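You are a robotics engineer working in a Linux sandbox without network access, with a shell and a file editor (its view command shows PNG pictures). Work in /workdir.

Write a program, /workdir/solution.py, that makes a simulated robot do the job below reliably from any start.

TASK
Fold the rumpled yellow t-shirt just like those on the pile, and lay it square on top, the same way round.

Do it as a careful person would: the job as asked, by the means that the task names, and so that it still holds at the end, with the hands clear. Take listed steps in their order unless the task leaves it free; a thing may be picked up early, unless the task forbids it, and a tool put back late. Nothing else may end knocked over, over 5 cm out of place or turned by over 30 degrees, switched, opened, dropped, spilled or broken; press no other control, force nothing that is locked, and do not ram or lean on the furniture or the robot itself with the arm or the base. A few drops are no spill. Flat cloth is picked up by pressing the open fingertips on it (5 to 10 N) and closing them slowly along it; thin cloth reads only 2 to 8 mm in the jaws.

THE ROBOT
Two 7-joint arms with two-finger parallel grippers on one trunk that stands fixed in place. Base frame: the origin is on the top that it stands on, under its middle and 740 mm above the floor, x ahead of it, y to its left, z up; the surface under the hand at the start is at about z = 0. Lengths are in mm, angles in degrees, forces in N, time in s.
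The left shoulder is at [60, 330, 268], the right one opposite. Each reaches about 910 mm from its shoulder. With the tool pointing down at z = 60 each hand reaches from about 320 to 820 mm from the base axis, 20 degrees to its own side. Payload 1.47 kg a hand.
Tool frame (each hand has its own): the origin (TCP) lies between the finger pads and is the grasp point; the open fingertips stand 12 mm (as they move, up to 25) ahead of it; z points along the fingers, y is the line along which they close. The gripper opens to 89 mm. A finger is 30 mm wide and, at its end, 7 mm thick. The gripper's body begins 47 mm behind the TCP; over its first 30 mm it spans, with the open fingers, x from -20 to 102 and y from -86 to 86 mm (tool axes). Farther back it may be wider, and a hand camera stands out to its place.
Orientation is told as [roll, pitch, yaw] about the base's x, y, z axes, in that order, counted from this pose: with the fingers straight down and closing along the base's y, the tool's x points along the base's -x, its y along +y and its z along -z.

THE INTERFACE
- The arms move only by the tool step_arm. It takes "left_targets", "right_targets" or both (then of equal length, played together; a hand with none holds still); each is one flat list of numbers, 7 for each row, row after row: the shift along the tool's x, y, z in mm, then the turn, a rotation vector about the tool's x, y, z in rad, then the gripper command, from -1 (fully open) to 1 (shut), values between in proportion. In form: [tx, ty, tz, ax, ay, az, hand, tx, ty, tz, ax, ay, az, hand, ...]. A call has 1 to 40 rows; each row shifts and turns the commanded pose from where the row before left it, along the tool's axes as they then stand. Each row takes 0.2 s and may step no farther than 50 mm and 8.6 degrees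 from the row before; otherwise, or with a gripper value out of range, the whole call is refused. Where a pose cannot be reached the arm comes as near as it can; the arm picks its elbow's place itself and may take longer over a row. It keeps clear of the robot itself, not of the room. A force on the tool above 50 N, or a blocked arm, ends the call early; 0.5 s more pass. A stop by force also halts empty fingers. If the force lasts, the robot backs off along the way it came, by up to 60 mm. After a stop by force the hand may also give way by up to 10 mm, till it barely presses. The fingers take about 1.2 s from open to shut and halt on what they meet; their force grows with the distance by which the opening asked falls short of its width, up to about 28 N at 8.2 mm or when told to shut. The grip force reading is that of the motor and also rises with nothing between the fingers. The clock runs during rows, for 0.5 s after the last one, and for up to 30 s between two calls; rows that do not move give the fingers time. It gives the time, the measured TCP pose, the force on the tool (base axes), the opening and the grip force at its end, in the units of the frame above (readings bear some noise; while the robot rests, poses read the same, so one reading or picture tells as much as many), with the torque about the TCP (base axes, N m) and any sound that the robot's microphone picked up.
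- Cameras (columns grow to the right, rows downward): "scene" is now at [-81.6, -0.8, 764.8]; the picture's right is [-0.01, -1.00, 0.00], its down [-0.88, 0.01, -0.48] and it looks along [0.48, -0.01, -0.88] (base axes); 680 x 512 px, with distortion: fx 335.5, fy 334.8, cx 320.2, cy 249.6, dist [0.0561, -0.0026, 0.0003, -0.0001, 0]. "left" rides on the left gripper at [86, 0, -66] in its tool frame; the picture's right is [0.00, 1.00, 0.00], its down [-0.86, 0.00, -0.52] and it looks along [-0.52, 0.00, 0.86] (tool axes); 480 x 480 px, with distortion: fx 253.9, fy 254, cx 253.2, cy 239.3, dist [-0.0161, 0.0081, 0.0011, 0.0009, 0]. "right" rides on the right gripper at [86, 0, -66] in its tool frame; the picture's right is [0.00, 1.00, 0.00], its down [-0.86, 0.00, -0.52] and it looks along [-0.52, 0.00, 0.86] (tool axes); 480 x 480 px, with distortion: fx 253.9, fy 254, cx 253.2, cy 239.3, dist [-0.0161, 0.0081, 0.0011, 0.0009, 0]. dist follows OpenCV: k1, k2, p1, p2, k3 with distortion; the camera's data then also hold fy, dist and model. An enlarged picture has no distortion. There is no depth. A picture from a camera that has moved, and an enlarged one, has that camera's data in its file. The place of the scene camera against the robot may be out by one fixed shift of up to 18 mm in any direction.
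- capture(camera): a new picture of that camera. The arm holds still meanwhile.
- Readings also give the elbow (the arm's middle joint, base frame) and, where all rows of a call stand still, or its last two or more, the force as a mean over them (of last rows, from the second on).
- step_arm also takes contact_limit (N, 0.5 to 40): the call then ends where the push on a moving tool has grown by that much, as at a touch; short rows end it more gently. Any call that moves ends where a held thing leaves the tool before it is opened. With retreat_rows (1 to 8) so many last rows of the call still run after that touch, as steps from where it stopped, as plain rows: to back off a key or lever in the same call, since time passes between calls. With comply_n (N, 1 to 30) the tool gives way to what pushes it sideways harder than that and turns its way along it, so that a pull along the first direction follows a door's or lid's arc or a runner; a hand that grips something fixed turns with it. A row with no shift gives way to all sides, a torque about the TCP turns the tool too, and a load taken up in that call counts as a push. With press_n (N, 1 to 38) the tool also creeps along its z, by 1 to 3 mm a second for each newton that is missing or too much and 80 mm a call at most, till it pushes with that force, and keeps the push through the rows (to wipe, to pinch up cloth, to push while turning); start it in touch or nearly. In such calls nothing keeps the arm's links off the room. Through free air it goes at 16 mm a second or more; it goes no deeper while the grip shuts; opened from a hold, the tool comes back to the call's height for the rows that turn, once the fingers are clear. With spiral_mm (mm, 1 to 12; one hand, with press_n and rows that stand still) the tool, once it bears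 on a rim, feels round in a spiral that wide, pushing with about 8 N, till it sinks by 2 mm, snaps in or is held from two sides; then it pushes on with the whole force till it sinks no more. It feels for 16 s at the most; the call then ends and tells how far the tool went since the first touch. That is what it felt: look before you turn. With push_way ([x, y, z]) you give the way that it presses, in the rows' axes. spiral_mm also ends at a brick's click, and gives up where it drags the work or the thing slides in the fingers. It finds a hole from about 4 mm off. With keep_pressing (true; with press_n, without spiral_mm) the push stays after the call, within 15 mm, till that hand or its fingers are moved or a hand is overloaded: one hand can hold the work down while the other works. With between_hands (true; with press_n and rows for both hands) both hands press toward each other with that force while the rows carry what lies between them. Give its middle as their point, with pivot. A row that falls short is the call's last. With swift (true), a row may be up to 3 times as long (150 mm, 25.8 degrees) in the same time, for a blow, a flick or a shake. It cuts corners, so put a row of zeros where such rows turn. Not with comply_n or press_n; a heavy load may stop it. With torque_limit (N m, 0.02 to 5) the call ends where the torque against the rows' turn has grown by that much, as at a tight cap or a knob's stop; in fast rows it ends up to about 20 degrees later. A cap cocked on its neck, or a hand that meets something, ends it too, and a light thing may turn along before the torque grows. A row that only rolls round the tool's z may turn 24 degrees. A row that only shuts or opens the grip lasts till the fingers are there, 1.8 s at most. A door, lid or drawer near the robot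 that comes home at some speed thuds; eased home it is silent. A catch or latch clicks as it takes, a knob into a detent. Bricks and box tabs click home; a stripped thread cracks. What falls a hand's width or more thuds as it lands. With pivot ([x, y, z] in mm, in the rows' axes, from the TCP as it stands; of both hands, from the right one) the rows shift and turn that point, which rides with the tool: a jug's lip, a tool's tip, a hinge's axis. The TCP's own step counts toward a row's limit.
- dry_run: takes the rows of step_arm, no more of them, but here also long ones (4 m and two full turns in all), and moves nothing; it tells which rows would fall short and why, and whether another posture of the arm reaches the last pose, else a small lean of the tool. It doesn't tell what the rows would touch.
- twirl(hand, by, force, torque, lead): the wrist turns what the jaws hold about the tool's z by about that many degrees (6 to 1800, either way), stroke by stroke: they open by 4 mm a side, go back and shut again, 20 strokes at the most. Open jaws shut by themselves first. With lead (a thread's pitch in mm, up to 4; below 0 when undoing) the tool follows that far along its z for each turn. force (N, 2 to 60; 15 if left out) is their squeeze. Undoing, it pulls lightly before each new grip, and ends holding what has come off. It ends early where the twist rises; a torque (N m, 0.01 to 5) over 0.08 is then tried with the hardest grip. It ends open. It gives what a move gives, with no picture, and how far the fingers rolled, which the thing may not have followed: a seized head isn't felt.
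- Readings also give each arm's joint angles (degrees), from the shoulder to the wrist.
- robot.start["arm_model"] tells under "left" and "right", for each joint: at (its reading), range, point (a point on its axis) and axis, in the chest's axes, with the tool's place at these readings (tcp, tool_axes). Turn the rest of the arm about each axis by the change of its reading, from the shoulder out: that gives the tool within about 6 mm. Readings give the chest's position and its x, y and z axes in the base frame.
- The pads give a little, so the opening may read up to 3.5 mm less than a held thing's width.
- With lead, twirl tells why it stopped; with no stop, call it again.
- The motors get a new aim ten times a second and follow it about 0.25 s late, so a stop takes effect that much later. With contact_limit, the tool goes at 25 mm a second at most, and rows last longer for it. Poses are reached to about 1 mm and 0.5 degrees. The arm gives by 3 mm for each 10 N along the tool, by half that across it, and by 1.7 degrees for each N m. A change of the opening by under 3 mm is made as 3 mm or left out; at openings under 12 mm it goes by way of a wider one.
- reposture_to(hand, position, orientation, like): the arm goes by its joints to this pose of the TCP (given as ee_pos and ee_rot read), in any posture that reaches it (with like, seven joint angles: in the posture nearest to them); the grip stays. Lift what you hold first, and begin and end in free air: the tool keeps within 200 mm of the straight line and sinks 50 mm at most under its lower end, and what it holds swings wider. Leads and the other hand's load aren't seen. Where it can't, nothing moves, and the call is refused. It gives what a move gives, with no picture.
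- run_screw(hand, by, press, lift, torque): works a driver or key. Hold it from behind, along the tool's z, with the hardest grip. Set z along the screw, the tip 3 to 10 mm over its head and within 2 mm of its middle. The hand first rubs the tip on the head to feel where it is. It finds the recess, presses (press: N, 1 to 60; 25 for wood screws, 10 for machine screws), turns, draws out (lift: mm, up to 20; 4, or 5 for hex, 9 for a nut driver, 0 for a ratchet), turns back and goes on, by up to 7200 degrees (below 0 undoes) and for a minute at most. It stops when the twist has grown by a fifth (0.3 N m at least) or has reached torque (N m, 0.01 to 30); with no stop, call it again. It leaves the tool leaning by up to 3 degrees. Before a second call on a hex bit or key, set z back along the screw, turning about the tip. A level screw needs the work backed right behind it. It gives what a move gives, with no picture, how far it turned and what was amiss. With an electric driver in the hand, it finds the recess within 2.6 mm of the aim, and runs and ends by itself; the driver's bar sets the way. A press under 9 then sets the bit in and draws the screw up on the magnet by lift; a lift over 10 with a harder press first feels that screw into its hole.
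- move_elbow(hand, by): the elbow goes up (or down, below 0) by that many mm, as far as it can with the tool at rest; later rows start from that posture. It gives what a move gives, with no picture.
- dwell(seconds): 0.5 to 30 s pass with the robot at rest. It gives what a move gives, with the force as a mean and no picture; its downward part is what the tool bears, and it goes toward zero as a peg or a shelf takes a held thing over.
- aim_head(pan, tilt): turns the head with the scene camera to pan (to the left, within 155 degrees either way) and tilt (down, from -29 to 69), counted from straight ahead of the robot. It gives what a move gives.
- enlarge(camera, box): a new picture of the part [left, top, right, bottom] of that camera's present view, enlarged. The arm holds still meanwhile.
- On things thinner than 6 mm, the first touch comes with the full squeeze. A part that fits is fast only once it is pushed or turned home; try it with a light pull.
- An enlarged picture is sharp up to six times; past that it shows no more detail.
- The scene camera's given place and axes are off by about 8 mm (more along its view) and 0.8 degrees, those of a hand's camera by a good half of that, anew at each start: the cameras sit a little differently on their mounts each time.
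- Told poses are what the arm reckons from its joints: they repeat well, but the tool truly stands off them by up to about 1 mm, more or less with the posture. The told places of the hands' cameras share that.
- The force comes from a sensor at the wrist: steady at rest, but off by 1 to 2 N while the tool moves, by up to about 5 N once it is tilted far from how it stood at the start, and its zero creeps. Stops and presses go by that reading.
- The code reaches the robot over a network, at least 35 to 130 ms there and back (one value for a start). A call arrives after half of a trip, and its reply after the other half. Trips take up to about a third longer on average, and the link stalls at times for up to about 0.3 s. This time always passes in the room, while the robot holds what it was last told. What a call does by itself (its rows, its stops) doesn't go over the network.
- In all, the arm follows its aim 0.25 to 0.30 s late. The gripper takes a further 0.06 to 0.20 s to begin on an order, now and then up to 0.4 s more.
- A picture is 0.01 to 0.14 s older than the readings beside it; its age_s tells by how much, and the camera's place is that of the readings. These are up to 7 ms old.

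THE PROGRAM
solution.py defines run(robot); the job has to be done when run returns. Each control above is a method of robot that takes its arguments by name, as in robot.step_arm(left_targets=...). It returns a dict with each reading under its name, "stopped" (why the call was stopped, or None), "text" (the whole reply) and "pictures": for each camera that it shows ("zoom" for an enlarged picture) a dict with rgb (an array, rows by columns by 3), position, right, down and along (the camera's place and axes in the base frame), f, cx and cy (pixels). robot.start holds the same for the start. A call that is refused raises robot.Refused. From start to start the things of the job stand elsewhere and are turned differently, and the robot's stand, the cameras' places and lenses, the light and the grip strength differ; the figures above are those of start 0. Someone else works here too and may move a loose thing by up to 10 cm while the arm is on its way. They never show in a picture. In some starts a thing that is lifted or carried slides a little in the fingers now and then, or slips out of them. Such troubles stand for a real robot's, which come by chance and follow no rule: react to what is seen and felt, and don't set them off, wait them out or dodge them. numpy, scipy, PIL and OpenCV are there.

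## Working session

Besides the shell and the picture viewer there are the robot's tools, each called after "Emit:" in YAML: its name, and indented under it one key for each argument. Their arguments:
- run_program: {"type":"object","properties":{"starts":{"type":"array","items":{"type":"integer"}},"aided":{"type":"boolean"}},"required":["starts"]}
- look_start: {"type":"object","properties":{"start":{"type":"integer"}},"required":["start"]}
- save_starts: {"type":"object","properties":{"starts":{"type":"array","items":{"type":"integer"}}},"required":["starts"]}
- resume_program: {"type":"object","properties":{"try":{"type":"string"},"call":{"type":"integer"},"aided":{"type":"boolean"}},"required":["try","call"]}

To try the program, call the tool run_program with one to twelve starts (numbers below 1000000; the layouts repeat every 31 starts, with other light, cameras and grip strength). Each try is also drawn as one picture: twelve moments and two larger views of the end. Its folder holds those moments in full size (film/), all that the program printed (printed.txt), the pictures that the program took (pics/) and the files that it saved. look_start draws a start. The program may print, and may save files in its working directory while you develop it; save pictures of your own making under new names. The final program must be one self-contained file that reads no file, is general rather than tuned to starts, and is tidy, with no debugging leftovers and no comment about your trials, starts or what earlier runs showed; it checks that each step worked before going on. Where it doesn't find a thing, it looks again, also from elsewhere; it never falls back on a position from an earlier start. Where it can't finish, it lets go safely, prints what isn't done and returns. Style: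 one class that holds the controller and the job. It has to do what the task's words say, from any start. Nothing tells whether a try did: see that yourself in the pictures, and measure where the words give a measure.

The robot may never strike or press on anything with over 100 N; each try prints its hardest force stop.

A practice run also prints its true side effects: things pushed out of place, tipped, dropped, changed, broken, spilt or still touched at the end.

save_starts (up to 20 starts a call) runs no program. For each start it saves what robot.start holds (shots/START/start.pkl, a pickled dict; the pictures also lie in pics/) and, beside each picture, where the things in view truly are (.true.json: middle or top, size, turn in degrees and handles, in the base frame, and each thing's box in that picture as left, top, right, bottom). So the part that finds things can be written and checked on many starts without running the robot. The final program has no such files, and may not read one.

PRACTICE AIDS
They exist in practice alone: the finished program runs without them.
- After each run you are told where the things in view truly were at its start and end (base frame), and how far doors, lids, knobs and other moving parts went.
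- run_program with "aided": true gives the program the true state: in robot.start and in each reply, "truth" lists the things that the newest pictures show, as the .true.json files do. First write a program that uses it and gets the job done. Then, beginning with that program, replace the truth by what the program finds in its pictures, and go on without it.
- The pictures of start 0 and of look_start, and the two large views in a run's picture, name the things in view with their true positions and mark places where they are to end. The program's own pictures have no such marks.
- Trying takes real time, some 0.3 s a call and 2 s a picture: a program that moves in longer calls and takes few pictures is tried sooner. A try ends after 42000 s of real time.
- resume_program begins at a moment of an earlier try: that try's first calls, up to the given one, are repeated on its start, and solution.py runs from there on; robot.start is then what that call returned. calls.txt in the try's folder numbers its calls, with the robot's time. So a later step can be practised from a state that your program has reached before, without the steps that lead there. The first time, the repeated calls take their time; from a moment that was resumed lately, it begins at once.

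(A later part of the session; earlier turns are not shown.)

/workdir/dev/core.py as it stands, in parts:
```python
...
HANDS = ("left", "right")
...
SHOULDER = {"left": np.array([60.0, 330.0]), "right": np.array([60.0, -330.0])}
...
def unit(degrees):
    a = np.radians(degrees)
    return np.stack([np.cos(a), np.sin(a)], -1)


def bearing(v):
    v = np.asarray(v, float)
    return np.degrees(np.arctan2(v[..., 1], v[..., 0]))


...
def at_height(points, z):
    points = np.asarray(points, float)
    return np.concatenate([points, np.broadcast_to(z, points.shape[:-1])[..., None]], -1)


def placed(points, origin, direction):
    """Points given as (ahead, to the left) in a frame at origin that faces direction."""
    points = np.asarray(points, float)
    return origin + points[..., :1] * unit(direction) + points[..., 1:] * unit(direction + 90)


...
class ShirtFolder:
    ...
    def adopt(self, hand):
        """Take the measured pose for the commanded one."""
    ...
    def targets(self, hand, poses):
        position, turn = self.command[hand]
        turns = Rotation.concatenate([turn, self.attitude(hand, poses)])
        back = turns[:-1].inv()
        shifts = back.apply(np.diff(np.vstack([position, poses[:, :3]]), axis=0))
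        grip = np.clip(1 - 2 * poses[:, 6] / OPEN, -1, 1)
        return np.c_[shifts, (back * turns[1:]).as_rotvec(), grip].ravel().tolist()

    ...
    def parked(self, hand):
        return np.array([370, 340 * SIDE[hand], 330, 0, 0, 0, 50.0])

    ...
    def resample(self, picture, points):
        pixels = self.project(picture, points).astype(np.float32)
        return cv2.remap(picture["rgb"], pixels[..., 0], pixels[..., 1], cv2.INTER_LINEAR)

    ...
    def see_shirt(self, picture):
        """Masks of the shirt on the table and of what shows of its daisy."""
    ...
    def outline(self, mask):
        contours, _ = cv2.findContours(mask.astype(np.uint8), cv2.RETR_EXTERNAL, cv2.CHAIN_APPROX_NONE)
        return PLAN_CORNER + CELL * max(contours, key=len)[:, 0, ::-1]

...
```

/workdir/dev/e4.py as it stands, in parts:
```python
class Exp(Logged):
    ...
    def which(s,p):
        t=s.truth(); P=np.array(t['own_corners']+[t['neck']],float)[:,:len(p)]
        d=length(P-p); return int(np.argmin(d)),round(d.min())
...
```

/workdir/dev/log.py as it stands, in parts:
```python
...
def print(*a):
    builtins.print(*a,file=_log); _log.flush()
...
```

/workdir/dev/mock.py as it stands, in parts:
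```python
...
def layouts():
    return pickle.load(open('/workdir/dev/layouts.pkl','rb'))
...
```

View /tmp/b.png

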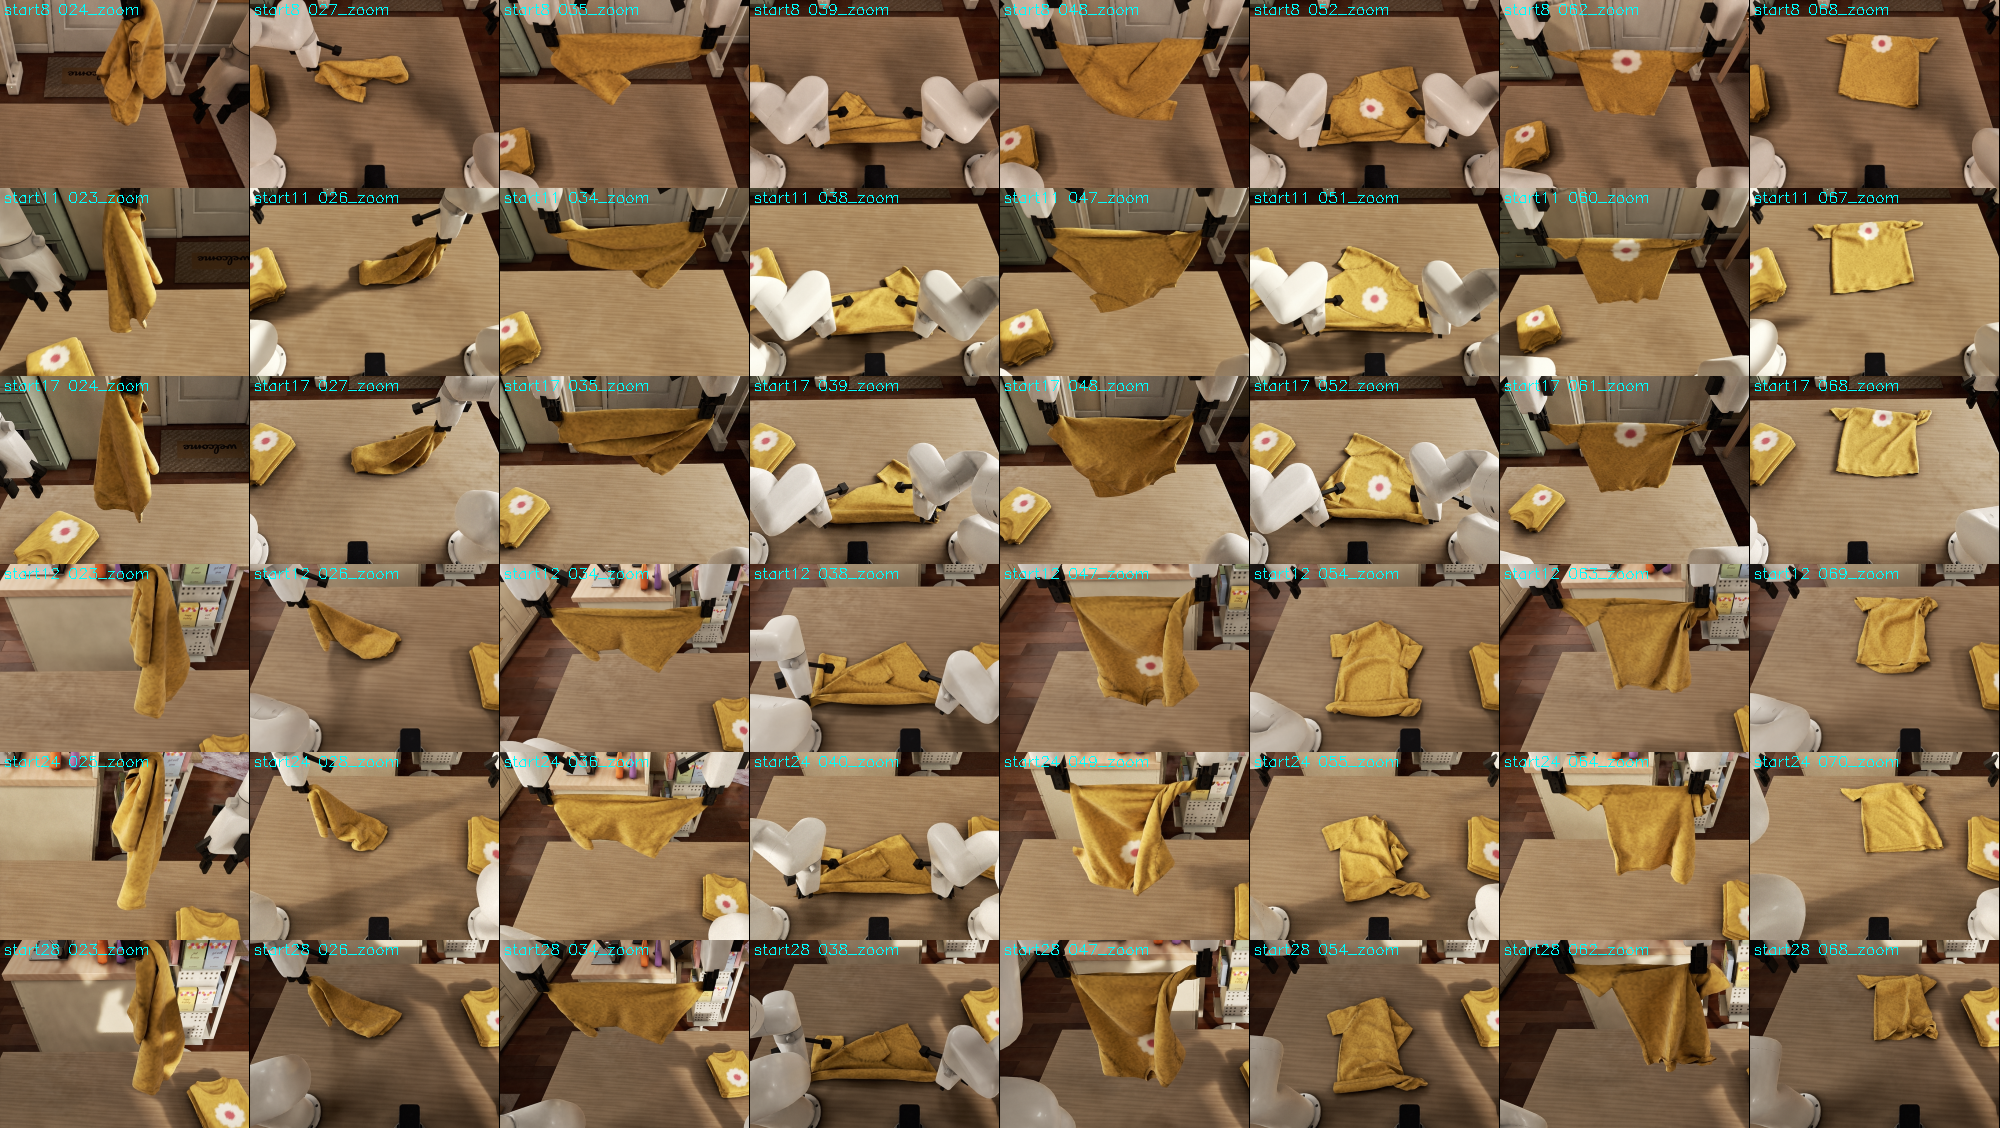

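View /tmp/a.png

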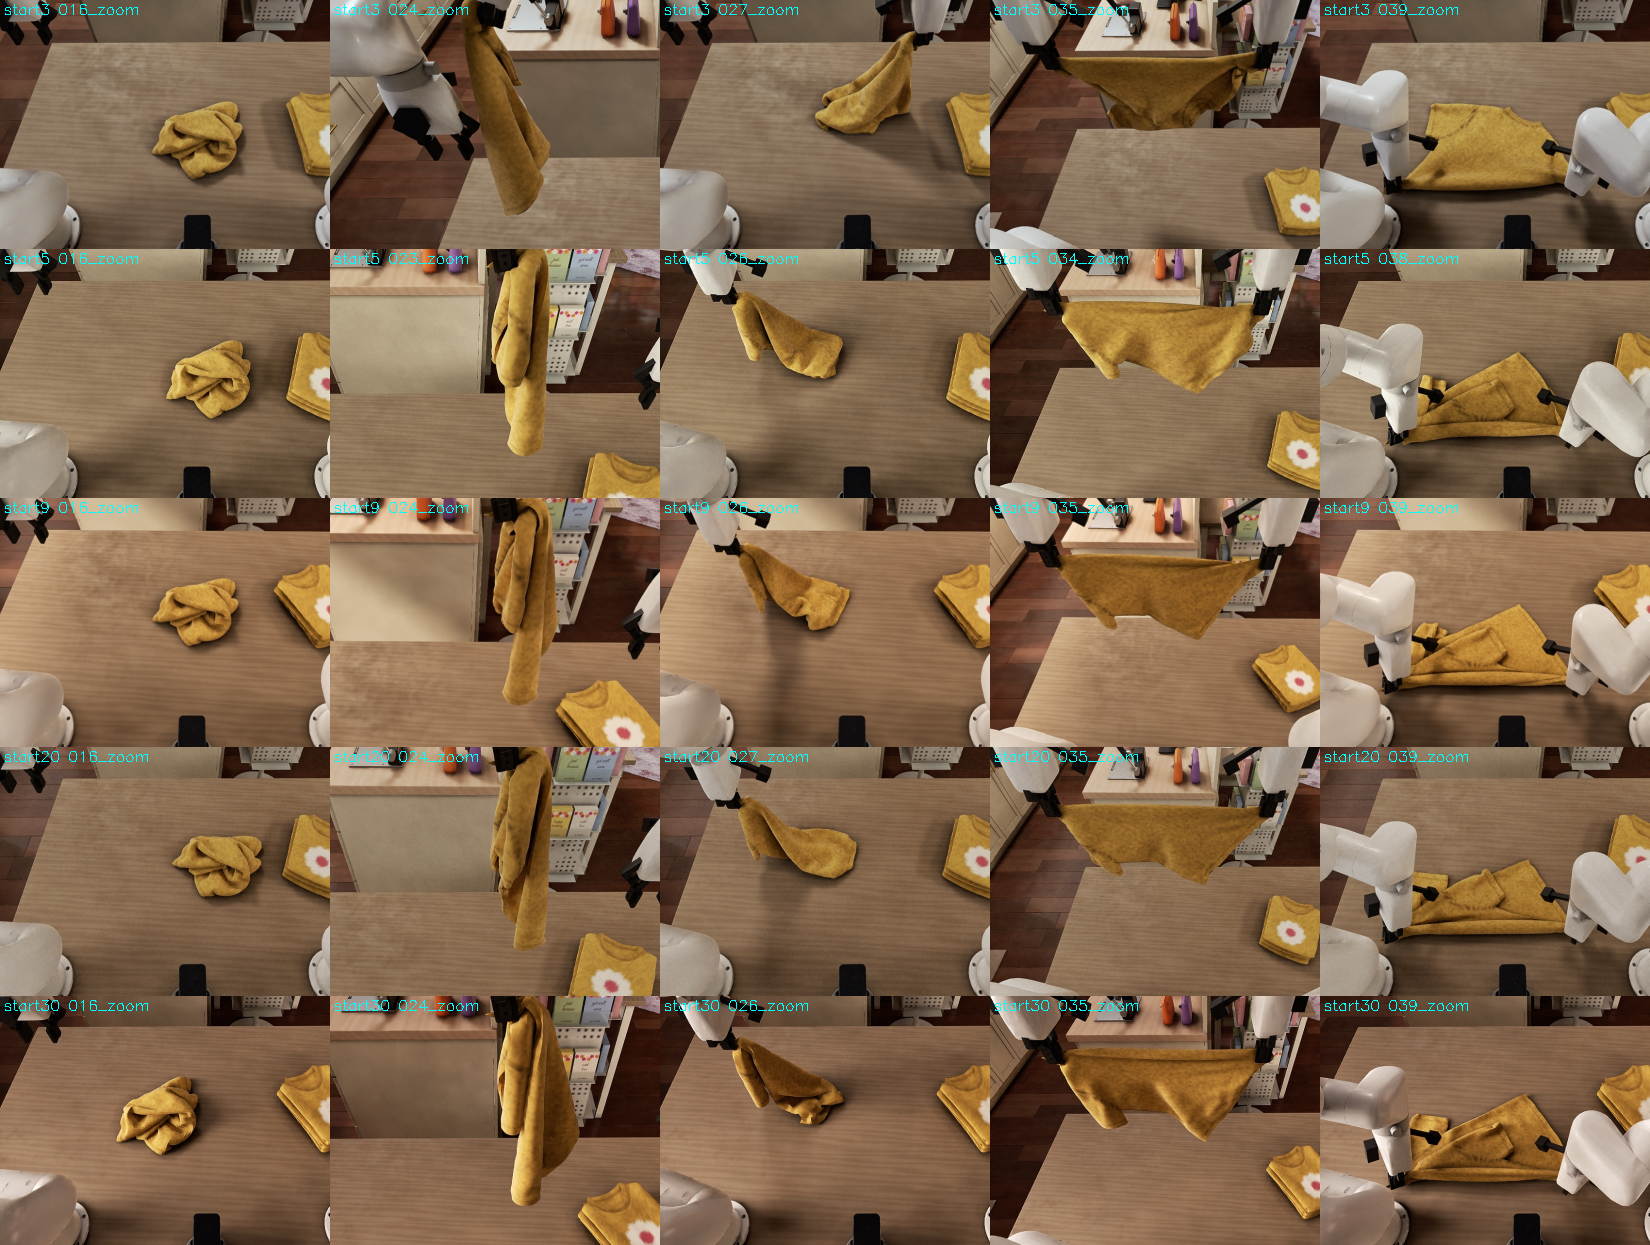

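```bash
cd /workdir; ls -l --time-style=full-iso runs/006_start*/film.png | awk '{print $7,$9}' | cut -c1-8,19-; sed -n 18,26p runs/006_start13/calls.txt | cut -c1-200; python3 - <<'E'
import pickle,numpy as np
L=pickle.load(open('dev/layouts.pkl','rb'))
for k in range(31):
    p=L[k]['pile']; u=np.array([np.cos(np.radians(p[2])),np.sin(np.radians(p[2]))]); f=p[:2]-100*u; c=p[:2]+110*u
    T=L[k]['table']
    print(k,np.round(p).astype(int),'fold',np.round(f).astype(int),'rL,rR fold',[int(np.linalg.norm(f-s)) for s in([60,330],[60,-330])],'collar',[int(np.linalg.norm(c-s)) for s in([60,330],[60,-330])],'heap',np.round(L[k]['heap'][0]).astype(int),'tab',np.round(T.min(0)).astype(int),np.round(T.max(0)).astype(int))
E
```

```text
00:00:00 runs/006_start11/film.png
00:00:00 runs/006_start12/film.png
00:00:00 runs/006_start13/film.png
00:00:00 runs/006_start17/film.png
00:00:00 runs/006_start20/film.png
00:00:00 runs/006_start24/film.png
00:00:00 runs/006_start28/film.png
00:00:00 runs/006_start3/film.png
00:00:00 runs/006_start30/film.png
00:00:00 runs/006_start5/film.png
00:00:00 runs/006_start8/film.png
00:00:00 runs/006_start9/film.png
18 31.4 s step_arm
19 32.5 s step_arm
20 32.7 s enlarge
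21 36.6 s step_arm
22 36.7 s enlarge
23 40.2 s step_arm
24 41.5 s step_arm
25 47.0 s step_arm
26 50.1 s step_arm
0 [ 280 -265  -29] fold [ 193 -217] rL,rR fold [562, 174] collar [721, 316] heap [276 -11] tab [-109 -670] [707 540]
1 [ 518 -266   68] fold [ 481 -359] rL,rR fold [806, 421] collar [702, 526] heap [190 -10] tab [-437 -820] [971 593]
2 [ 302 -238   31] fold [ 216 -290] rL,rR fold [638, 161] collar [612, 367] heap [269 144] tab [-162 -470] [638 736]
3 [ 302 -350    3] fold [ 202 -355] rL,rR fold [699, 144] collar [760, 352] heap [295 -15] tab [-133 -698] [678 506]
4 [ 274 -212   -4] fold [ 174 -205] rL,rR fold [547, 169] collar [637, 342] heap [327 125] tab [-144 -546] [677 686]
5 [ 318 -359  -25] fold [ 227 -317] rL,rR fold [668, 167] collar [817, 365] heap [324 -53] tab [-111 -656] [690 536]
6 [ 515 -295   21] fold [ 422 -331] rL,rR fold [753, 361] collar [808, 562] heap [173  52] tab [-491 -737] [933 672]
7 [ 328 -267  -19] fold [ 233 -234] rL,rR fold [590, 198] collar [734, 372] heap [272  58] tab [-102 -644] [698 574]
8 [305 484 201] fold [398 520] rL,rR fold [387, 914] collar [182, 787] heap [329 126] tab [ -61 -394] [764 806]
9 [ 390 -361   25] fold [ 299 -403] rL,rR fold [771, 250] collar [774, 429] heap [379 -25] tab [-102 -632] [697 563]
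10 [646 104  96] fold [656   4] rL,rR fold [678, 682] collar [586, 790] heap [311  39] tab [-298 -416] [902 377]
11 [331 433 207] fold [420 478] rL,rR fold [389, 884] collar [180, 733] heap [328  -6] tab [ -49 -538] [790 696]
12 [ 261 -313    2] fold [ 161 -316] rL,rR fold [654, 101] collar [710, 311] heap [395 -13] tab [-112 -653] [698 551]
13 [ 280 -408  -22] fold [ 187 -371] rL,rR fold [712, 133] collar [843, 343] heap [336  34] tab [ -97 -646] [710 556]
14 [ 367 -277   -6] fold [ 268 -267] rL,rR fold [631, 217] collar [745, 418] heap [239  87] tab [-221 -621] [590 586]
15 [303 436 197] fold [399 465] rL,rR fold [364, 864] collar [156, 746] heap [237  88] tab [-174 -494] [637 707]
16 [ 301 -444   -4] fold [ 201 -437] rL,rR fold [779, 177] collar [856, 371] heap [266 -58] tab [-168 -714] [664 516]
17 [391 372 151] fold [478 324] rL,rR fold [418, 776] collar [253, 790] heap [315 -62] tab [ -99 -538] [699 675]
18 [ 320 -341   30] fold [ 233 -391] rL,rR fold [741, 183] collar [711, 357] heap [238  64] tab [-206 -662] [604 539]
19 [ 280 -205  -18] fold [ 185 -174] rL,rR fold [519, 199] collar [655, 337] heap [174  19] tab [-213 -610] [588 574]
20 [ 373 -374  -26] fold [ 283 -330] rL,rR fold [696, 223] collar [857, 422] heap [359 -89] tab [-113 -743] [708 483]
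21 [ 396 -252   -7] fold [ 297 -240] rL,rR fold [617, 253] collar [743, 449] heap [333  43] tab [-158 -620] [653 587]
22 [ 283 -331   18] fold [ 188 -362] rL,rR fold [703, 131] collar [707, 329] heap [226   0] tab [-146 -686] [664 512]
23 [379 208 163] fold [475 179] rL,rR fold [441, 656] collar [231, 608] heap [ 347 -109] tab [ -51 -595] [758 609]
24 [ 321 -415  -16] fold [ 225 -387] rL,rR fold [736, 174] collar [857, 384] heap [314  23] tab [-123 -674] [678 520]
25 [ 331 -249   13] fold [ 234 -271] rL,rR fold [626, 183] collar [670, 392] heap [323 -15] tab [ -97 -646] [710 556]
26 [ 293 -505   19] fold [ 198 -538] rL,rR fold [878, 249] collar [867, 364] heap [199 -32] tab [-204 -736] [596 473]
27 [ 380 -116  -10] fold [282 -99] rL,rR fold [482, 320] collar [632, 470] heap [271 116] tab [-147 -496] [654 710]
28 [ 403 -310   12] fold [ 305 -331] rL,rR fold [704, 245] collar [764, 452] heap [370 -27] tab [ -98 -682] [725 555]
29 [ 399 -183   -4] fold [ 299 -176] rL,rR fold [559, 284] collar [687, 469] heap [280 131] tab [-155 -482] [666 728]
30 [ 367 -325   27] fold [ 278 -370] rL,rR fold [733, 221] collar [728, 408] heap [351 123] tab [-116 -593] [695 605]
```

```bash
cd /workdir; for s in 3 5 9 12 13 20 24 28 30 8 11 17; do echo "== $s"; grep -E "^(width|drop|far|calibration|pile|fingertip)|press_n" runs/006_start$s/log.txt | grep -vE "fingertip.* 0\.9|^pile|^calib|press_n" | cut -c1-110 | sed 's/np.float64//g; s/np.float32//g; s/array//g' | awk '{printf "%s | ",$0}' | sed -E 's/([0-9])\.[0-9]+/\1/g'; echo; grep -A2 press_n runs/006_start$s/log.txt | grep -oE "w [0-9.]+ [0-9.]+" | tr '\n' ';'; echo; done
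```

```text
== 3
drop 510 (3, 39) | far [356. 120.] (([360., 120.]), (83), (126)) (2, 45) | width 453 {'left': (1, 48), 'right': (3, 39)} | drop 228 daisy 0 | 
w 4.7 23.5;w 7.0 17.7;
== 5
drop 477 (4, 33) | far [422.  38.] (([454.,  44.]), (-52), (130)) (0, 10) | width 425 {'left': (4, 35), 'right': (0, 34)} | drop 291 daisy 0 | 
w 4.2 20.1;w 5.7 12.7;
== 9
drop 474 (4, 32) | far [418.  10.] (([446.,  10.]), (-57), (113)) (0, 3) | width 460 {'left': (4, 33), 'right': (0, 27)} | drop 273 daisy 0 | 
w 4.4 17.1;w 4.4 27.8;
== 12
fingertip right 0 -7 0 | drop 468 (4, 31) | far [406.  36.] (([414.,  36.]), (-89), (114)) (0, 7) | width 455 {'left': (4, 32), 'right': (0, 29)} | drop 291 daisy 0 | width 295 {'left': (1, 32), 'right': (0, 30)} | drop 459 daisy 4050 | width 342 {'left': (2, 16), 'right': (3, 24)} | drop 396 daisy 0 | 
w 4.4 17.8;w 5.1 17.6;w 3.1 28.2;w 3.7 27.3;w 5.1 28.1;
== 13
drop 501 (4, 31) | far [416.  18.] (([442.,  18.]), (-50), (98)) (0, 7) | width 430 {'left': (4, 32), 'right': (0, 19)} | drop 282 daisy 0 | width 311 {'left': (1, 22), 'right': (0, 21)} | drop 447 daisy 3681 | width 444 {'left': (2, 12), 'right': (3, 26)} | drop 411 daisy 0 | 
w 4.0 27.2;w 3.2 28.0;w 2.9 8.6;w 4.0 18.9;w 5.5 16.7;
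== 20
drop 456 (4, 32) | far [404. -16.] (([428., -14.]), (-67), (141)) (0, 18) | width 457 {'left': (4, 32), 'right': (0, 30)} | drop 258 daisy 0 | 
w 4.5 17.5;w 6.0 13.7;
== 24
drop 483 (4, 32) | far [392. -30.] (([418., -30.]), (-66), (128)) (0, 1) | width 459 {'left': (4, 34), 'right': (0, 30)} | drop 273 daisy 0 | width 298 {'left': (1, 38), 'right': (0, 29)} | drop 462 daisy 2808 | width 305 {'left': (2, 24), 'right': (3, 21)} | drop 408 daisy 0 | 
w 4.0 27.8;w 7.2 2.5;w 3.2 28.0;w 3.6 28.1;w 4.7 28.3;
== 28
drop 465 (4, 32) | far [416.  34.] (([422.,  34.]), (-72), (110)) (0, 7) | width 463 {'left': (4, 31), 'right': (0, 23)} | drop 261 daisy 216 | width 299 {'left': (1, 29), 'right': (0, 23)} | drop 480 daisy 1917 | width 264 {'left': (2, 20), 'right': (3, 25)} | drop 375 daisy 0 | 
w 4.0 28.0;w 4.8 22.6;w 2.8 8.7;w 3.5 28.3;w 6.0 13.0;
== 30
drop 486 (4, 33) | far [392.  70.] (([392.,  70.]), (-118), (95)) (0, 18) | width 425 {'left': (4, 33), 'right': (0, 29)} | drop 297 daisy 0 | width 296 {'left': (1, 25), 'right': (0, 29)} | drop 414 daisy 1233 | width 297 {'left': (2, 33), 'right': (2, 289)} | drop 456 daisy 0 | 
w 4.4 16.9;w 5.2 27.8;w 2.7 27.9;w 4.8 18.2;w 4.4 7.7;
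== 8
drop 318 (4, 34) | far [ 408. -128.] (([ 398., -126.]), (-119), (128)) (1, 21) | width 385 {'left': (4, 36), 'right': (1, 38)} | drop 258 daisy 0 | width 413 {'left': (3, 20), 'right': (1, 46)} | drop 354 daisy 0 | width 511 {'left': (3, 20), 'right': (2, 21)} | drop 345 daisy 0 | 
w 6.2 21.1;w 6.2 23.3;w 3.9 17.2;w 3.5 28.2;
== 11
fingertip left 0 6 15 | drop 408 (4, 45) | far [384.  54.] (([328.,  46.]), (141), (109)) (0, 61) | width 333 {'left': (1, 87), 'right': (4, 45)} | drop 234 daisy 0 | width 413 {'left': (1, 112), 'right': (2, 16)} | drop 378 daisy 0 | width 518 {'left': (3, 16), 'right': (2, 16)} | drop 342 daisy 0 | 
w 6.9 18.3;w 6.9 19.1;w 3.6 28.6;w 3.6 27.4;
== 17
drop 399 (4, 45) | far [354.  24.] (([422.,  18.]), (51), (135)) (1, 70) | width 352 {'left': (1, 71), 'right': (4, 45)} | drop 231 daisy 0 | width 366 {'left': (1, 73), 'right': (2, 10)} | drop 351 daisy 0 | width 499 {'left': (3, 21), 'right': (2, 10)} | drop 345 daisy 0 | 
w 7.0 14.1;w 7.0 12.9;w 3.7 22.9;w 3.7 23.1;
```

```bash
cd /workdir/dev
head -16 ../runs/006_start13/calls.txt; cat > p1.py <<'E'


class Probe(Logged):
    @staticmethod
    def reach_lean(hand,points): return np.zeros(points.shape[:-1]+(2,))
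    def first_short(s,h,path):
        rows=s.targets(h,np.array(path))
        t=s.robot.dry_run(**{h+'_targets':rows})['text']
        return t
    def job(s):
        import re
        for h in HANDS: s.pose[h]=s.parked(h); s.adopt(h)
        R=[200,180,170,160,150,140,130,120,110,100,90]
        t0=time.time()
        for az in(-15,35):
          for tw in(0,90,-90,160):
            out=[]
            for ln in(-10,0,10,20,30,40):
                P=lambda r,z,l=ln,t=tw:np.r_[SHOULDER['right']+r*unit(az),z,az+t,-l*unit(az),10]
                path=[P(380,330,0,tw/2),P(380,330,0),P(300,220)]+[P(r,100) for r in R]
                t=s.first_short('right',path); m=re.search(r'rows? (\d+)',t.split('short')[-1] if 'short' in t else '')
                m=re.search(r'short: rows? (\d+)[^(]*\(([^)]*)',t)
                out.append((ln,([380,380,300]+R)[int(m[1])-1],m[2][-42:]) if m else (ln,t[:40]))
            print('right az',az,'tw',tw,out)
        for p in([161,-316],[187,-371],[202,-355],[174,-205]):
          for hd in(0,-90,-180):
            out=[]
            for ln in((0,0),(0,-25),(-15,-20),(-25,0),(15,-25)):
                P=lambda dx,z,f=1:np.r_[p[0]+dx,p[1],z,hd,np.array(ln)*f,10]
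                path=[np.r_[400,0,330,hd/2,0,-15,10],np.r_[p[0]+200,p[1],300,hd,0,-35,10],P(100,200),P(40,110),P(20,100),P(0,100)]
                t=s.first_short('left',path); m=re.search(r'short: rows? (\d+)[^(]*\(([^)]*)',t)
                out.append((ln,m[1],m[2][-36:]) if m else (ln,'ok'))
            print('left',p,hd,out)
        print(t, time.time()-t0, t0)
def run(robot): Probe(robot).job()
E
cat core.py log.py p1.py > ../solution.py
```

```text
1 3.6 s reposture_to
2 7.3 s reposture_to
3 8.6 s aim_head
4 8.7 s capture
5 11.0 s step_arm
6 11.1 s enlarge
7 13.6 s step_arm
8 13.7 s enlarge
9 15.0 s step_arm
10 15.2 s enlarge
11 18.4 s step_arm
12 18.5 s capture
13 19.2 s enlarge
14 19.5 s enlarge
15 21.4 s step_arm
16 22.7 s step_arm
```

Emit:
resume_program:
  try: "006_start13"
  call: 12

```text
start 13: the program ran to its end; ended at 33 s after 108 calls; force stops 0; side effects: none; picture: runs/007_start13/film.png
truly, at the start (base frame, mm): daisy t-shirt middle [336.0, 34.0, 26.0], its own corners (two of the hem, then the upper outer ends) [[353.0, 28.0, 1.0], [318.0, 85.0, 1.0], [295.0, 120.0, 5.0], [403.0, -38.0, 1.0]], the middle of its top edge [332.0, 149.0, 1.0], 24% lying open; folded daisy t-shirt middle [280.0, -408.0, 52.0], turned -112.0 degrees; folded daisy t-shirt middle [285.0, -405.0, 31.0], turned -111.0 degrees; folded daisy t-shirt middle [277.0, -407.0, 10.0], turned -114.0 degrees
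truly, at the end (base frame, mm): daisy t-shirt middle [336.0, 34.0, 26.0], its own corners (two of the hem, then the upper outer ends) [[353.0, 28.0, 1.0], [318.0, 85.0, 1.0], [295.0, 120.0, 5.0], [403.0, -38.0, 1.0]], the middle of its top edge [332.0, 149.0, 1.0], 24% lying open; folded daisy t-shirt middle [280.0, -408.0, 52.0], turned -112.0 degrees; folded daisy t-shirt middle [285.0, -405.0, 31.0], turned -111.0 degrees; folded daisy t-shirt middle [277.0, -407.0, 10.0], turned -114.0 degrees
```

Emit:
resume_program:
  try: "006_start12"
  call: 12

```text
start 12: the program ran to its end; ended at 23 s after 108 calls; force stops 0; side effects: none; picture: runs/008_start12/film.png
truly, at the start (base frame, mm): daisy t-shirt middle [395.0, -13.0, 26.0], its own corners (two of the hem, then the upper outer ends) [[409.0, -26.0, 1.0], [401.0, 40.0, 1.0], [395.0, 82.0, 5.0], [426.0, -106.0, 1.0]], the middle of its top edge [441.0, 93.0, 1.0], 24% lying open; folded daisy t-shirt middle [261.0, -313.0, 52.0], turned -88.0 degrees; folded daisy t-shirt middle [268.0, -306.0, 31.0], turned -87.0 degrees; folded daisy t-shirt middle [262.0, -315.0, 10.0], turned -90.0 degrees
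truly, at the end (base frame, mm): daisy t-shirt middle [395.0, -13.0, 26.0], its own corners (two of the hem, then the upper outer ends) [[409.0, -26.0, 1.0], [401.0, 40.0, 1.0], [395.0, 82.0, 5.0], [426.0, -106.0, 1.0]], the middle of its top edge [441.0, 93.0, 1.0], 24% lying open; folded daisy t-shirt middle [261.0, -313.0, 52.0], turned -88.0 degrees; folded daisy t-shirt middle [268.0, -306.0, 31.0], turned -87.0 degrees; folded daisy t-shirt middle [262.0, -315.0, 10.0], turned -90.0 degrees
```

```bash
cd /workdir; ls runs | tail -4; for d in $(ls -d runs/00[78]*); do tail -1 $d/log.txt | cut -c1-400; done; cat runs/007*/log.txt | cut -c1-520
```

```text
006_start8
006_start9
007_start13
008_start12
every row is in reach 161.20973086357117 1798677030.3064532
every row is in reach 136.0816786289215 1798677270.7194033
right az -15 tw 0 [(-10, 180, 'oint 2, 4 at its end (1 is at the shoulder'), (0, 130, 'oint 2, 4 at its end (1 is at the shoulder'), (10, 100, 'ar posture reaches the last pose from here'), (20, 90, 'ar posture reaches the last pose from here'), (30, 100, 'ar posture reaches the last pose from here'), (40, 100, 'ar posture reaches the last pose from here')]
right az -15 tw 90 [(-10, 180, 'oint 2, 4 at its end (1 is at the shoulder'), (0, 140, 'ar posture reaches the last pose from here'), (10, 130, 'ar posture reaches the last pose from here'), (20, 120, 'ar posture reaches the last pose from here'), (30, 110, 'ar posture reaches the last pose from here'), (40, 110, 'ar posture reaches the last pose from here')]
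right az -15 tw -90 [(-10, 180, 'oint 2, 4 at its end (1 is at the shoulder'), (0, 140, 'ar posture reaches the last pose from here'), (10, 130, 'ar posture reaches the last pose from here'), (20, 120, 'ar posture reaches the last pose from here'), (30, 110, 'ar posture reaches the last pose from here'), (40, 110, 'ar posture reaches the last pose from here')]
right az -15 tw 160 [(-10, 180, 'oint 2, 4 at its end (1 is at the shoulder'), (0, 160, 'ar posture reaches the last pose from here'), (10, 150, 'ar posture reaches the last pose from here'), (20, 130, 'ar posture reaches the last pose from here'), (30, 110, 'ar posture reaches the last pose from here'), (40, 100, 'ar posture reaches the last pose from here')]
right az 35 tw 0 [(-10, 180, 'oint 2, 4 at its end (1 is at the shoulder'), (0, 130, 'oint 2, 4 at its end (1 is at the shoulder'), (10, 100, 'ar posture reaches the last pose from here'), (20, 90, 'ar posture reaches the last pose from here'), (30, 100, 'ar posture reaches the last pose from here'), (40, 100, 'ar posture reaches the last pose from here')]
right az 35 tw 90 [(-10, 180, 'oint 2, 4 at its end (1 is at the shoulder'), (0, 140, 'ar posture reaches the last pose from here'), (10, 120, 'ar posture reaches the last pose from here'), (20, 110, 'ar posture reaches the last pose from here'), (30, 100, 'ar posture reaches the last pose from here'), (40, 100, 'ar posture reaches the last pose from here')]
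right az 35 tw -90 [(-10, 180, 'oint 2, 4 at its end (1 is at the shoulder'), (0, 140, 'ar posture reaches the last pose from here'), (10, 120, 'ar posture reaches the last pose from here'), (20, 110, 'ar posture reaches the last pose from here'), (30, 100, 'ar posture reaches the last pose from here'), (40, 100, 'ar posture reaches the last pose from here')]
right az 35 tw 160 [(-10, 180, 'oint 2, 4 at its end (1 is at the shoulder'), (0, 160, 'ar posture reaches the last pose from here'), (10, 150, 'ar posture reaches the last pose from here'), (20, 120, 'ar posture reaches the last pose from here'), (30, 110, 'ar posture reaches the last pose from here'), (40, 100, 'ar posture reaches the last pose from here')]
left [161, -316] 0 [((0, 0), '5', '.0, 0.0] degrees about the base axes'), ((0, -25), '6', '.0, 0.0] degrees about the base axes'), ((-15, -20), 'ok'), ((-25, 0), '3', 'ture reaches the last pose from here'), ((15, -25), '5', '0, -7.0] degrees about the base axes')]
left [161, -316] -90 [((0, 0), '4', 'ture reaches the last pose from here'), ((0, -25), '5', 'ture reaches the last pose from here'), ((-15, -20), '6', 'ture reaches the last pose from here'), ((-25, 0), '3', 'ture reaches the last pose from here'), ((15, -25), '4', 'ture reaches the last pose from here')]
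left [161, -316] -180 [((0, 0), '4', 'ture reaches the last pose from here'), ((0, -25), '4', 'ture reaches the last pose from here'), ((-15, -20), '5', 'ture reaches the last pose from here'), ((-25, 0), '3', 'ture reaches the last pose from here'), ((15, -25), '4', ', -14.0] degrees about the base axes')]
left [187, -371] 0 [((0, 0), '2', 'ure of the arm reaches the last pose'), ((0, -25), '2', 'ure of the arm reaches the last pose'), ((-15, -20), '2', 'ure of the arm reaches the last pose'), ((-25, 0), '2', '.0, 6.0] degrees about the base axes'), ((15, -25), '2', '0, -6.0] degrees about the base axes')]
left [187, -371] -90 [((0, 0), '2', '.0, 0.0] degrees about the base axes'), ((0, -25), '2', '0, -9.0] degrees about the base axes'), ((-15, -20), '2', '0, -1.0] degrees about the base axes'), ((-25, 0), '2', '.0, 6.0] degrees about the base axes'), ((15, -25), '2', 'ture reaches the last pose from here')]
left [187, -371] -180 [((0, 0), '2', 'ture reaches the last pose from here'), ((0, -25), '2', ', -13.0] degrees about the base axes'), ((-15, -20), '2', '0, -5.0] degrees about the base axes'), ((-25, 0), '2', 'ture reaches the last pose from here'), ((15, -25), '2', 'ture reaches the last pose from here')]
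left [202, -355] 0 [((0, 0), '3', 'ure of the arm reaches the last pose'), ((0, -25), '3', 'ure of the arm reaches the last pose'), ((-15, -20), '3', 'ure of the arm reaches the last pose'), ((-25, 0), '3', '.0, 5.0] degrees about the base axes'), ((15, -25), '3', '0, -7.0] degrees about the base axes')]
left [202, -355] -90 [((0, 0), '3', '.0, 0.0] degrees about the base axes'), ((0, -25), '3', '0, -4.0] degrees about the base axes'), ((-15, -20), '3', 'ure of the arm reaches the last pose'), ((-25, 0), '3', '.0, 5.0] degrees about the base axes'), ((15, -25), '3', ', -14.0] degrees about the base axes')]
left [202, -355] -180 [((0, 0), '3', '.0, 0.0] degrees about the base axes'), ((0, -25), '3', '0, -9.0] degrees about the base axes'), ((-15, -20), '3', '0, -1.0] degrees about the base axes'), ((-25, 0), '3', '.0, 6.0] degrees about the base axes'), ((15, -25), '3', 'ture reaches the last pose from here')]
left [174, -205] 0 [((0, 0), 'ok'), ((0, -25), 'ok'), ((-15, -20), 'ok'), ((-25, 0), 'ok'), ((15, -25), 'ok')]
left [174, -205] -90 [((0, 0), 'ok'), ((0, -25), 'ok'), ((-15, -20), 'ok'), ((-25, 0), 'ok'), ((15, -25), 'ok')]
left [174, -205] -180 [((0, 0), 'ok'), ((0, -25), 'ok'), ((-15, -20), 'ok'), ((-25, 0), 'ok'), ((15, -25), 'ok')]
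every row is in reach 161.20973086357117 1798677030.3064532
```

```bash
cd /workdir/dev; cat > ld.py <<'E'
import pickle,numpy as np,cv2,sys
sys.path.insert(0,'/workdir/dev')
from core import *
class R: pass
def load(f,cls=ShirtFolder):
    d=pickle.load(open(f,'rb')); r=R(); r.start=dict(d['reading'],pictures={'scene':d['scene']})
    s=cls(r); s.camera_error=d['err']; s.wood=d['wood']; s.pile=d['pile']; s.pose=d['pose']; s.table=d['table'].astype(float)
    return s,d
def top(s,pic,c,half=300,z=4,k=1.5,ang=0):
    u,v=np.meshgrid(np.arange(half,-half,-1/k),np.arange(half,-half,-1/k),indexing='ij')
    P=placed(np.stack([u,v],-1),np.array(c,float),ang); im=np.ascontiguousarray(s.resample(pic,at_height(P,z))[...,::-1])
    def px(p):
        q=np.asarray(p,float)[...,:2]-c; return np.round(np.stack([half-q@unit(ang+90),half-q@unit(ang)],-1)*k).astype(int)
    return im,px
E
python3 - <<'E'
from ld import *
ims=[]
for f,c in(('13/lay1',(350,20)),('13/lay2',(450,20))):
    s,d=load(f'/workdir/runs/006_start{f}.pkl'); im,px=top(s,d['pic'],c)
    for g in range(-300,301,50):
        cv2.line(im,(0,int((300-g)*1.5)),(12,int((300-g)*1.5)),(255,255,255)); cv2.putText(im,str(c[0]+g),(14,int((300-g)*1.5)+4),0,.4,(255,255,255))
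        cv2.line(im,(int((300-g)*1.5),0),(int((300-g)*1.5),12),(255,255,255)); cv2.putText(im,str(c[1]+g),(int((300-g)*1.5)-12,26),0,.4,(255,255,255))
    t=d['truth']
    for p in t['own_corners']+[t['neck']]: cv2.circle(im,tuple(px(p)),3,(255,0,0),-1)
    m,_=s.see_shirt(d['pic']); cv2.polylines(im,[px(s.outline(m))],True,(0,255,0),1)
    ims.append(im); print(t)
cv2.imwrite('/tmp/a.png',np.hstack(ims))
E
```

```text
{'name': 'daisy t-shirt', 'centre': [326.0, 3.0, 6.0], 'corners': [[450.0, 234.0, 6.0], [137.0, 130.0, 12.0], [137.0, -132.0, 21.0], [427.0, -193.0, 4.0]], 'top_z': 34.0, 'own_corners': [[158.0, -147.0, 2.0], [155.0, 134.0, 29.0], [450.0, 234.0, 6.0], [425.0, -151.0, 20.0]], 'lies_open': 0.78, 'neck': [519.0, -14.0, 2.0]}
{'name': 'daisy t-shirt', 'centre': [488.0, 5.0, 5.0], 'corners': [[615.0, 244.0, 7.0], [283.0, 171.0, 4.0], [256.0, -145.0, 3.0], [611.0, -208.0, 8.0]], 'top_z': 39.0, 'own_corners': [[256.0, -145.0, 3.0], [283.0, 171.0, 4.0], [618.0, 237.0, 12.0], [608.0, -170.0, 30.0]], 'lies_open': 0.87, 'neck': [655.0, -14.0, 2.0]}
```

View /tmp/a.png

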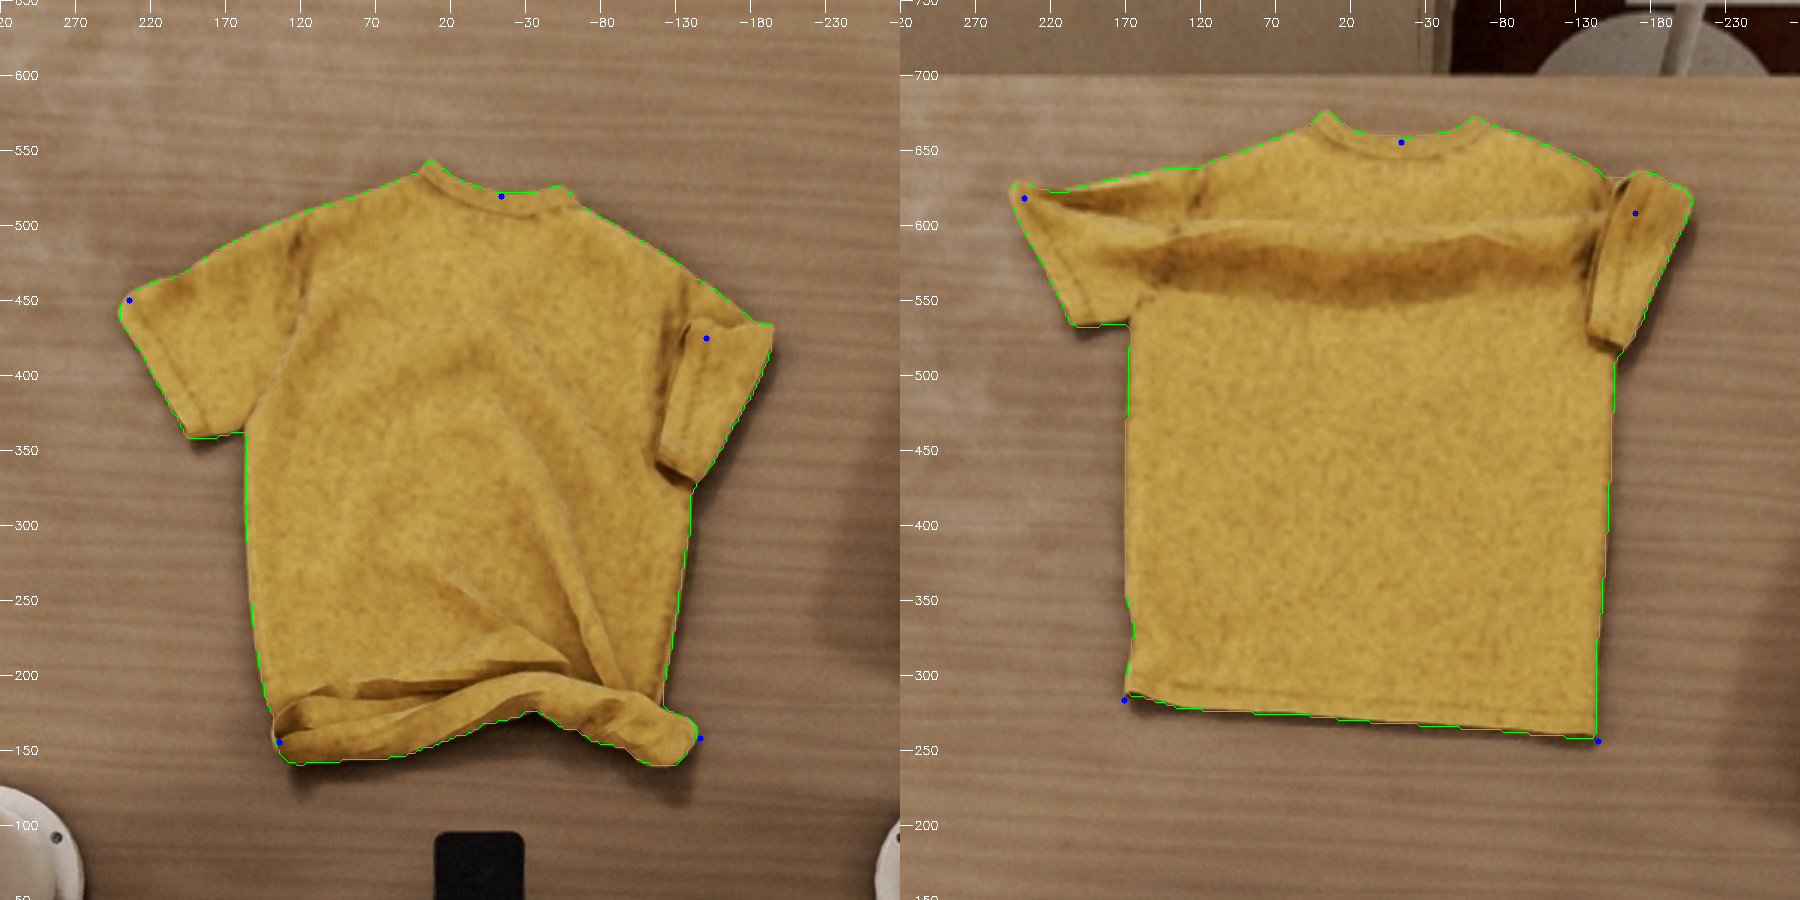

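```bash
cd /workdir/dev; python3 - <<'E'
from ld import *
import re
ims=[]
for st in(13,12,5,24,3,8,11,17):
    s,d=load(f'/workdir/runs/006_start{st}/heap.pkl'); t=d['truth']; c=np.array(t['centre'][:2]); ang=bearing(np.array(t['neck'][:2])-c)
    im,px=top(s,d['pic'],c,165,4,1.4,ang)
    for i,p in enumerate(t['own_corners']+[t['neck']]): cv2.circle(im,tuple(px(p)),3,(255,0,0),-1); cv2.putText(im,str(i),tuple(px(p)+4),0,.5,(255,0,0))
    m,_=s.see_shirt(d['pic']); cv2.polylines(im,[px(s.outline(m))],True,(0,255,0),1)
    L=open(f'/workdir/runs/006_start{st}/log.txt').read()
    g=re.search(r'grasp \w+ \[.*?\] \S+ \[(.*?)\]',L); g=np.array(g[1].split(),float)
    for k in(-1,1): cv2.polylines(im,[px(placed([[-15,k*25],[15,k*25],[15,k*32],[-15,k*32]],g[:2],g[3]))],True,(0,0,255),1)
    cv2.putText(im,str(st),(5,20),0,.7,(255,255,0)); ims.append(im)
cv2.imwrite('/tmp/a.png',np.vstack([np.hstack(ims[:4]),np.hstack(ims[4:])]))
E
```

```text
(no output)
```

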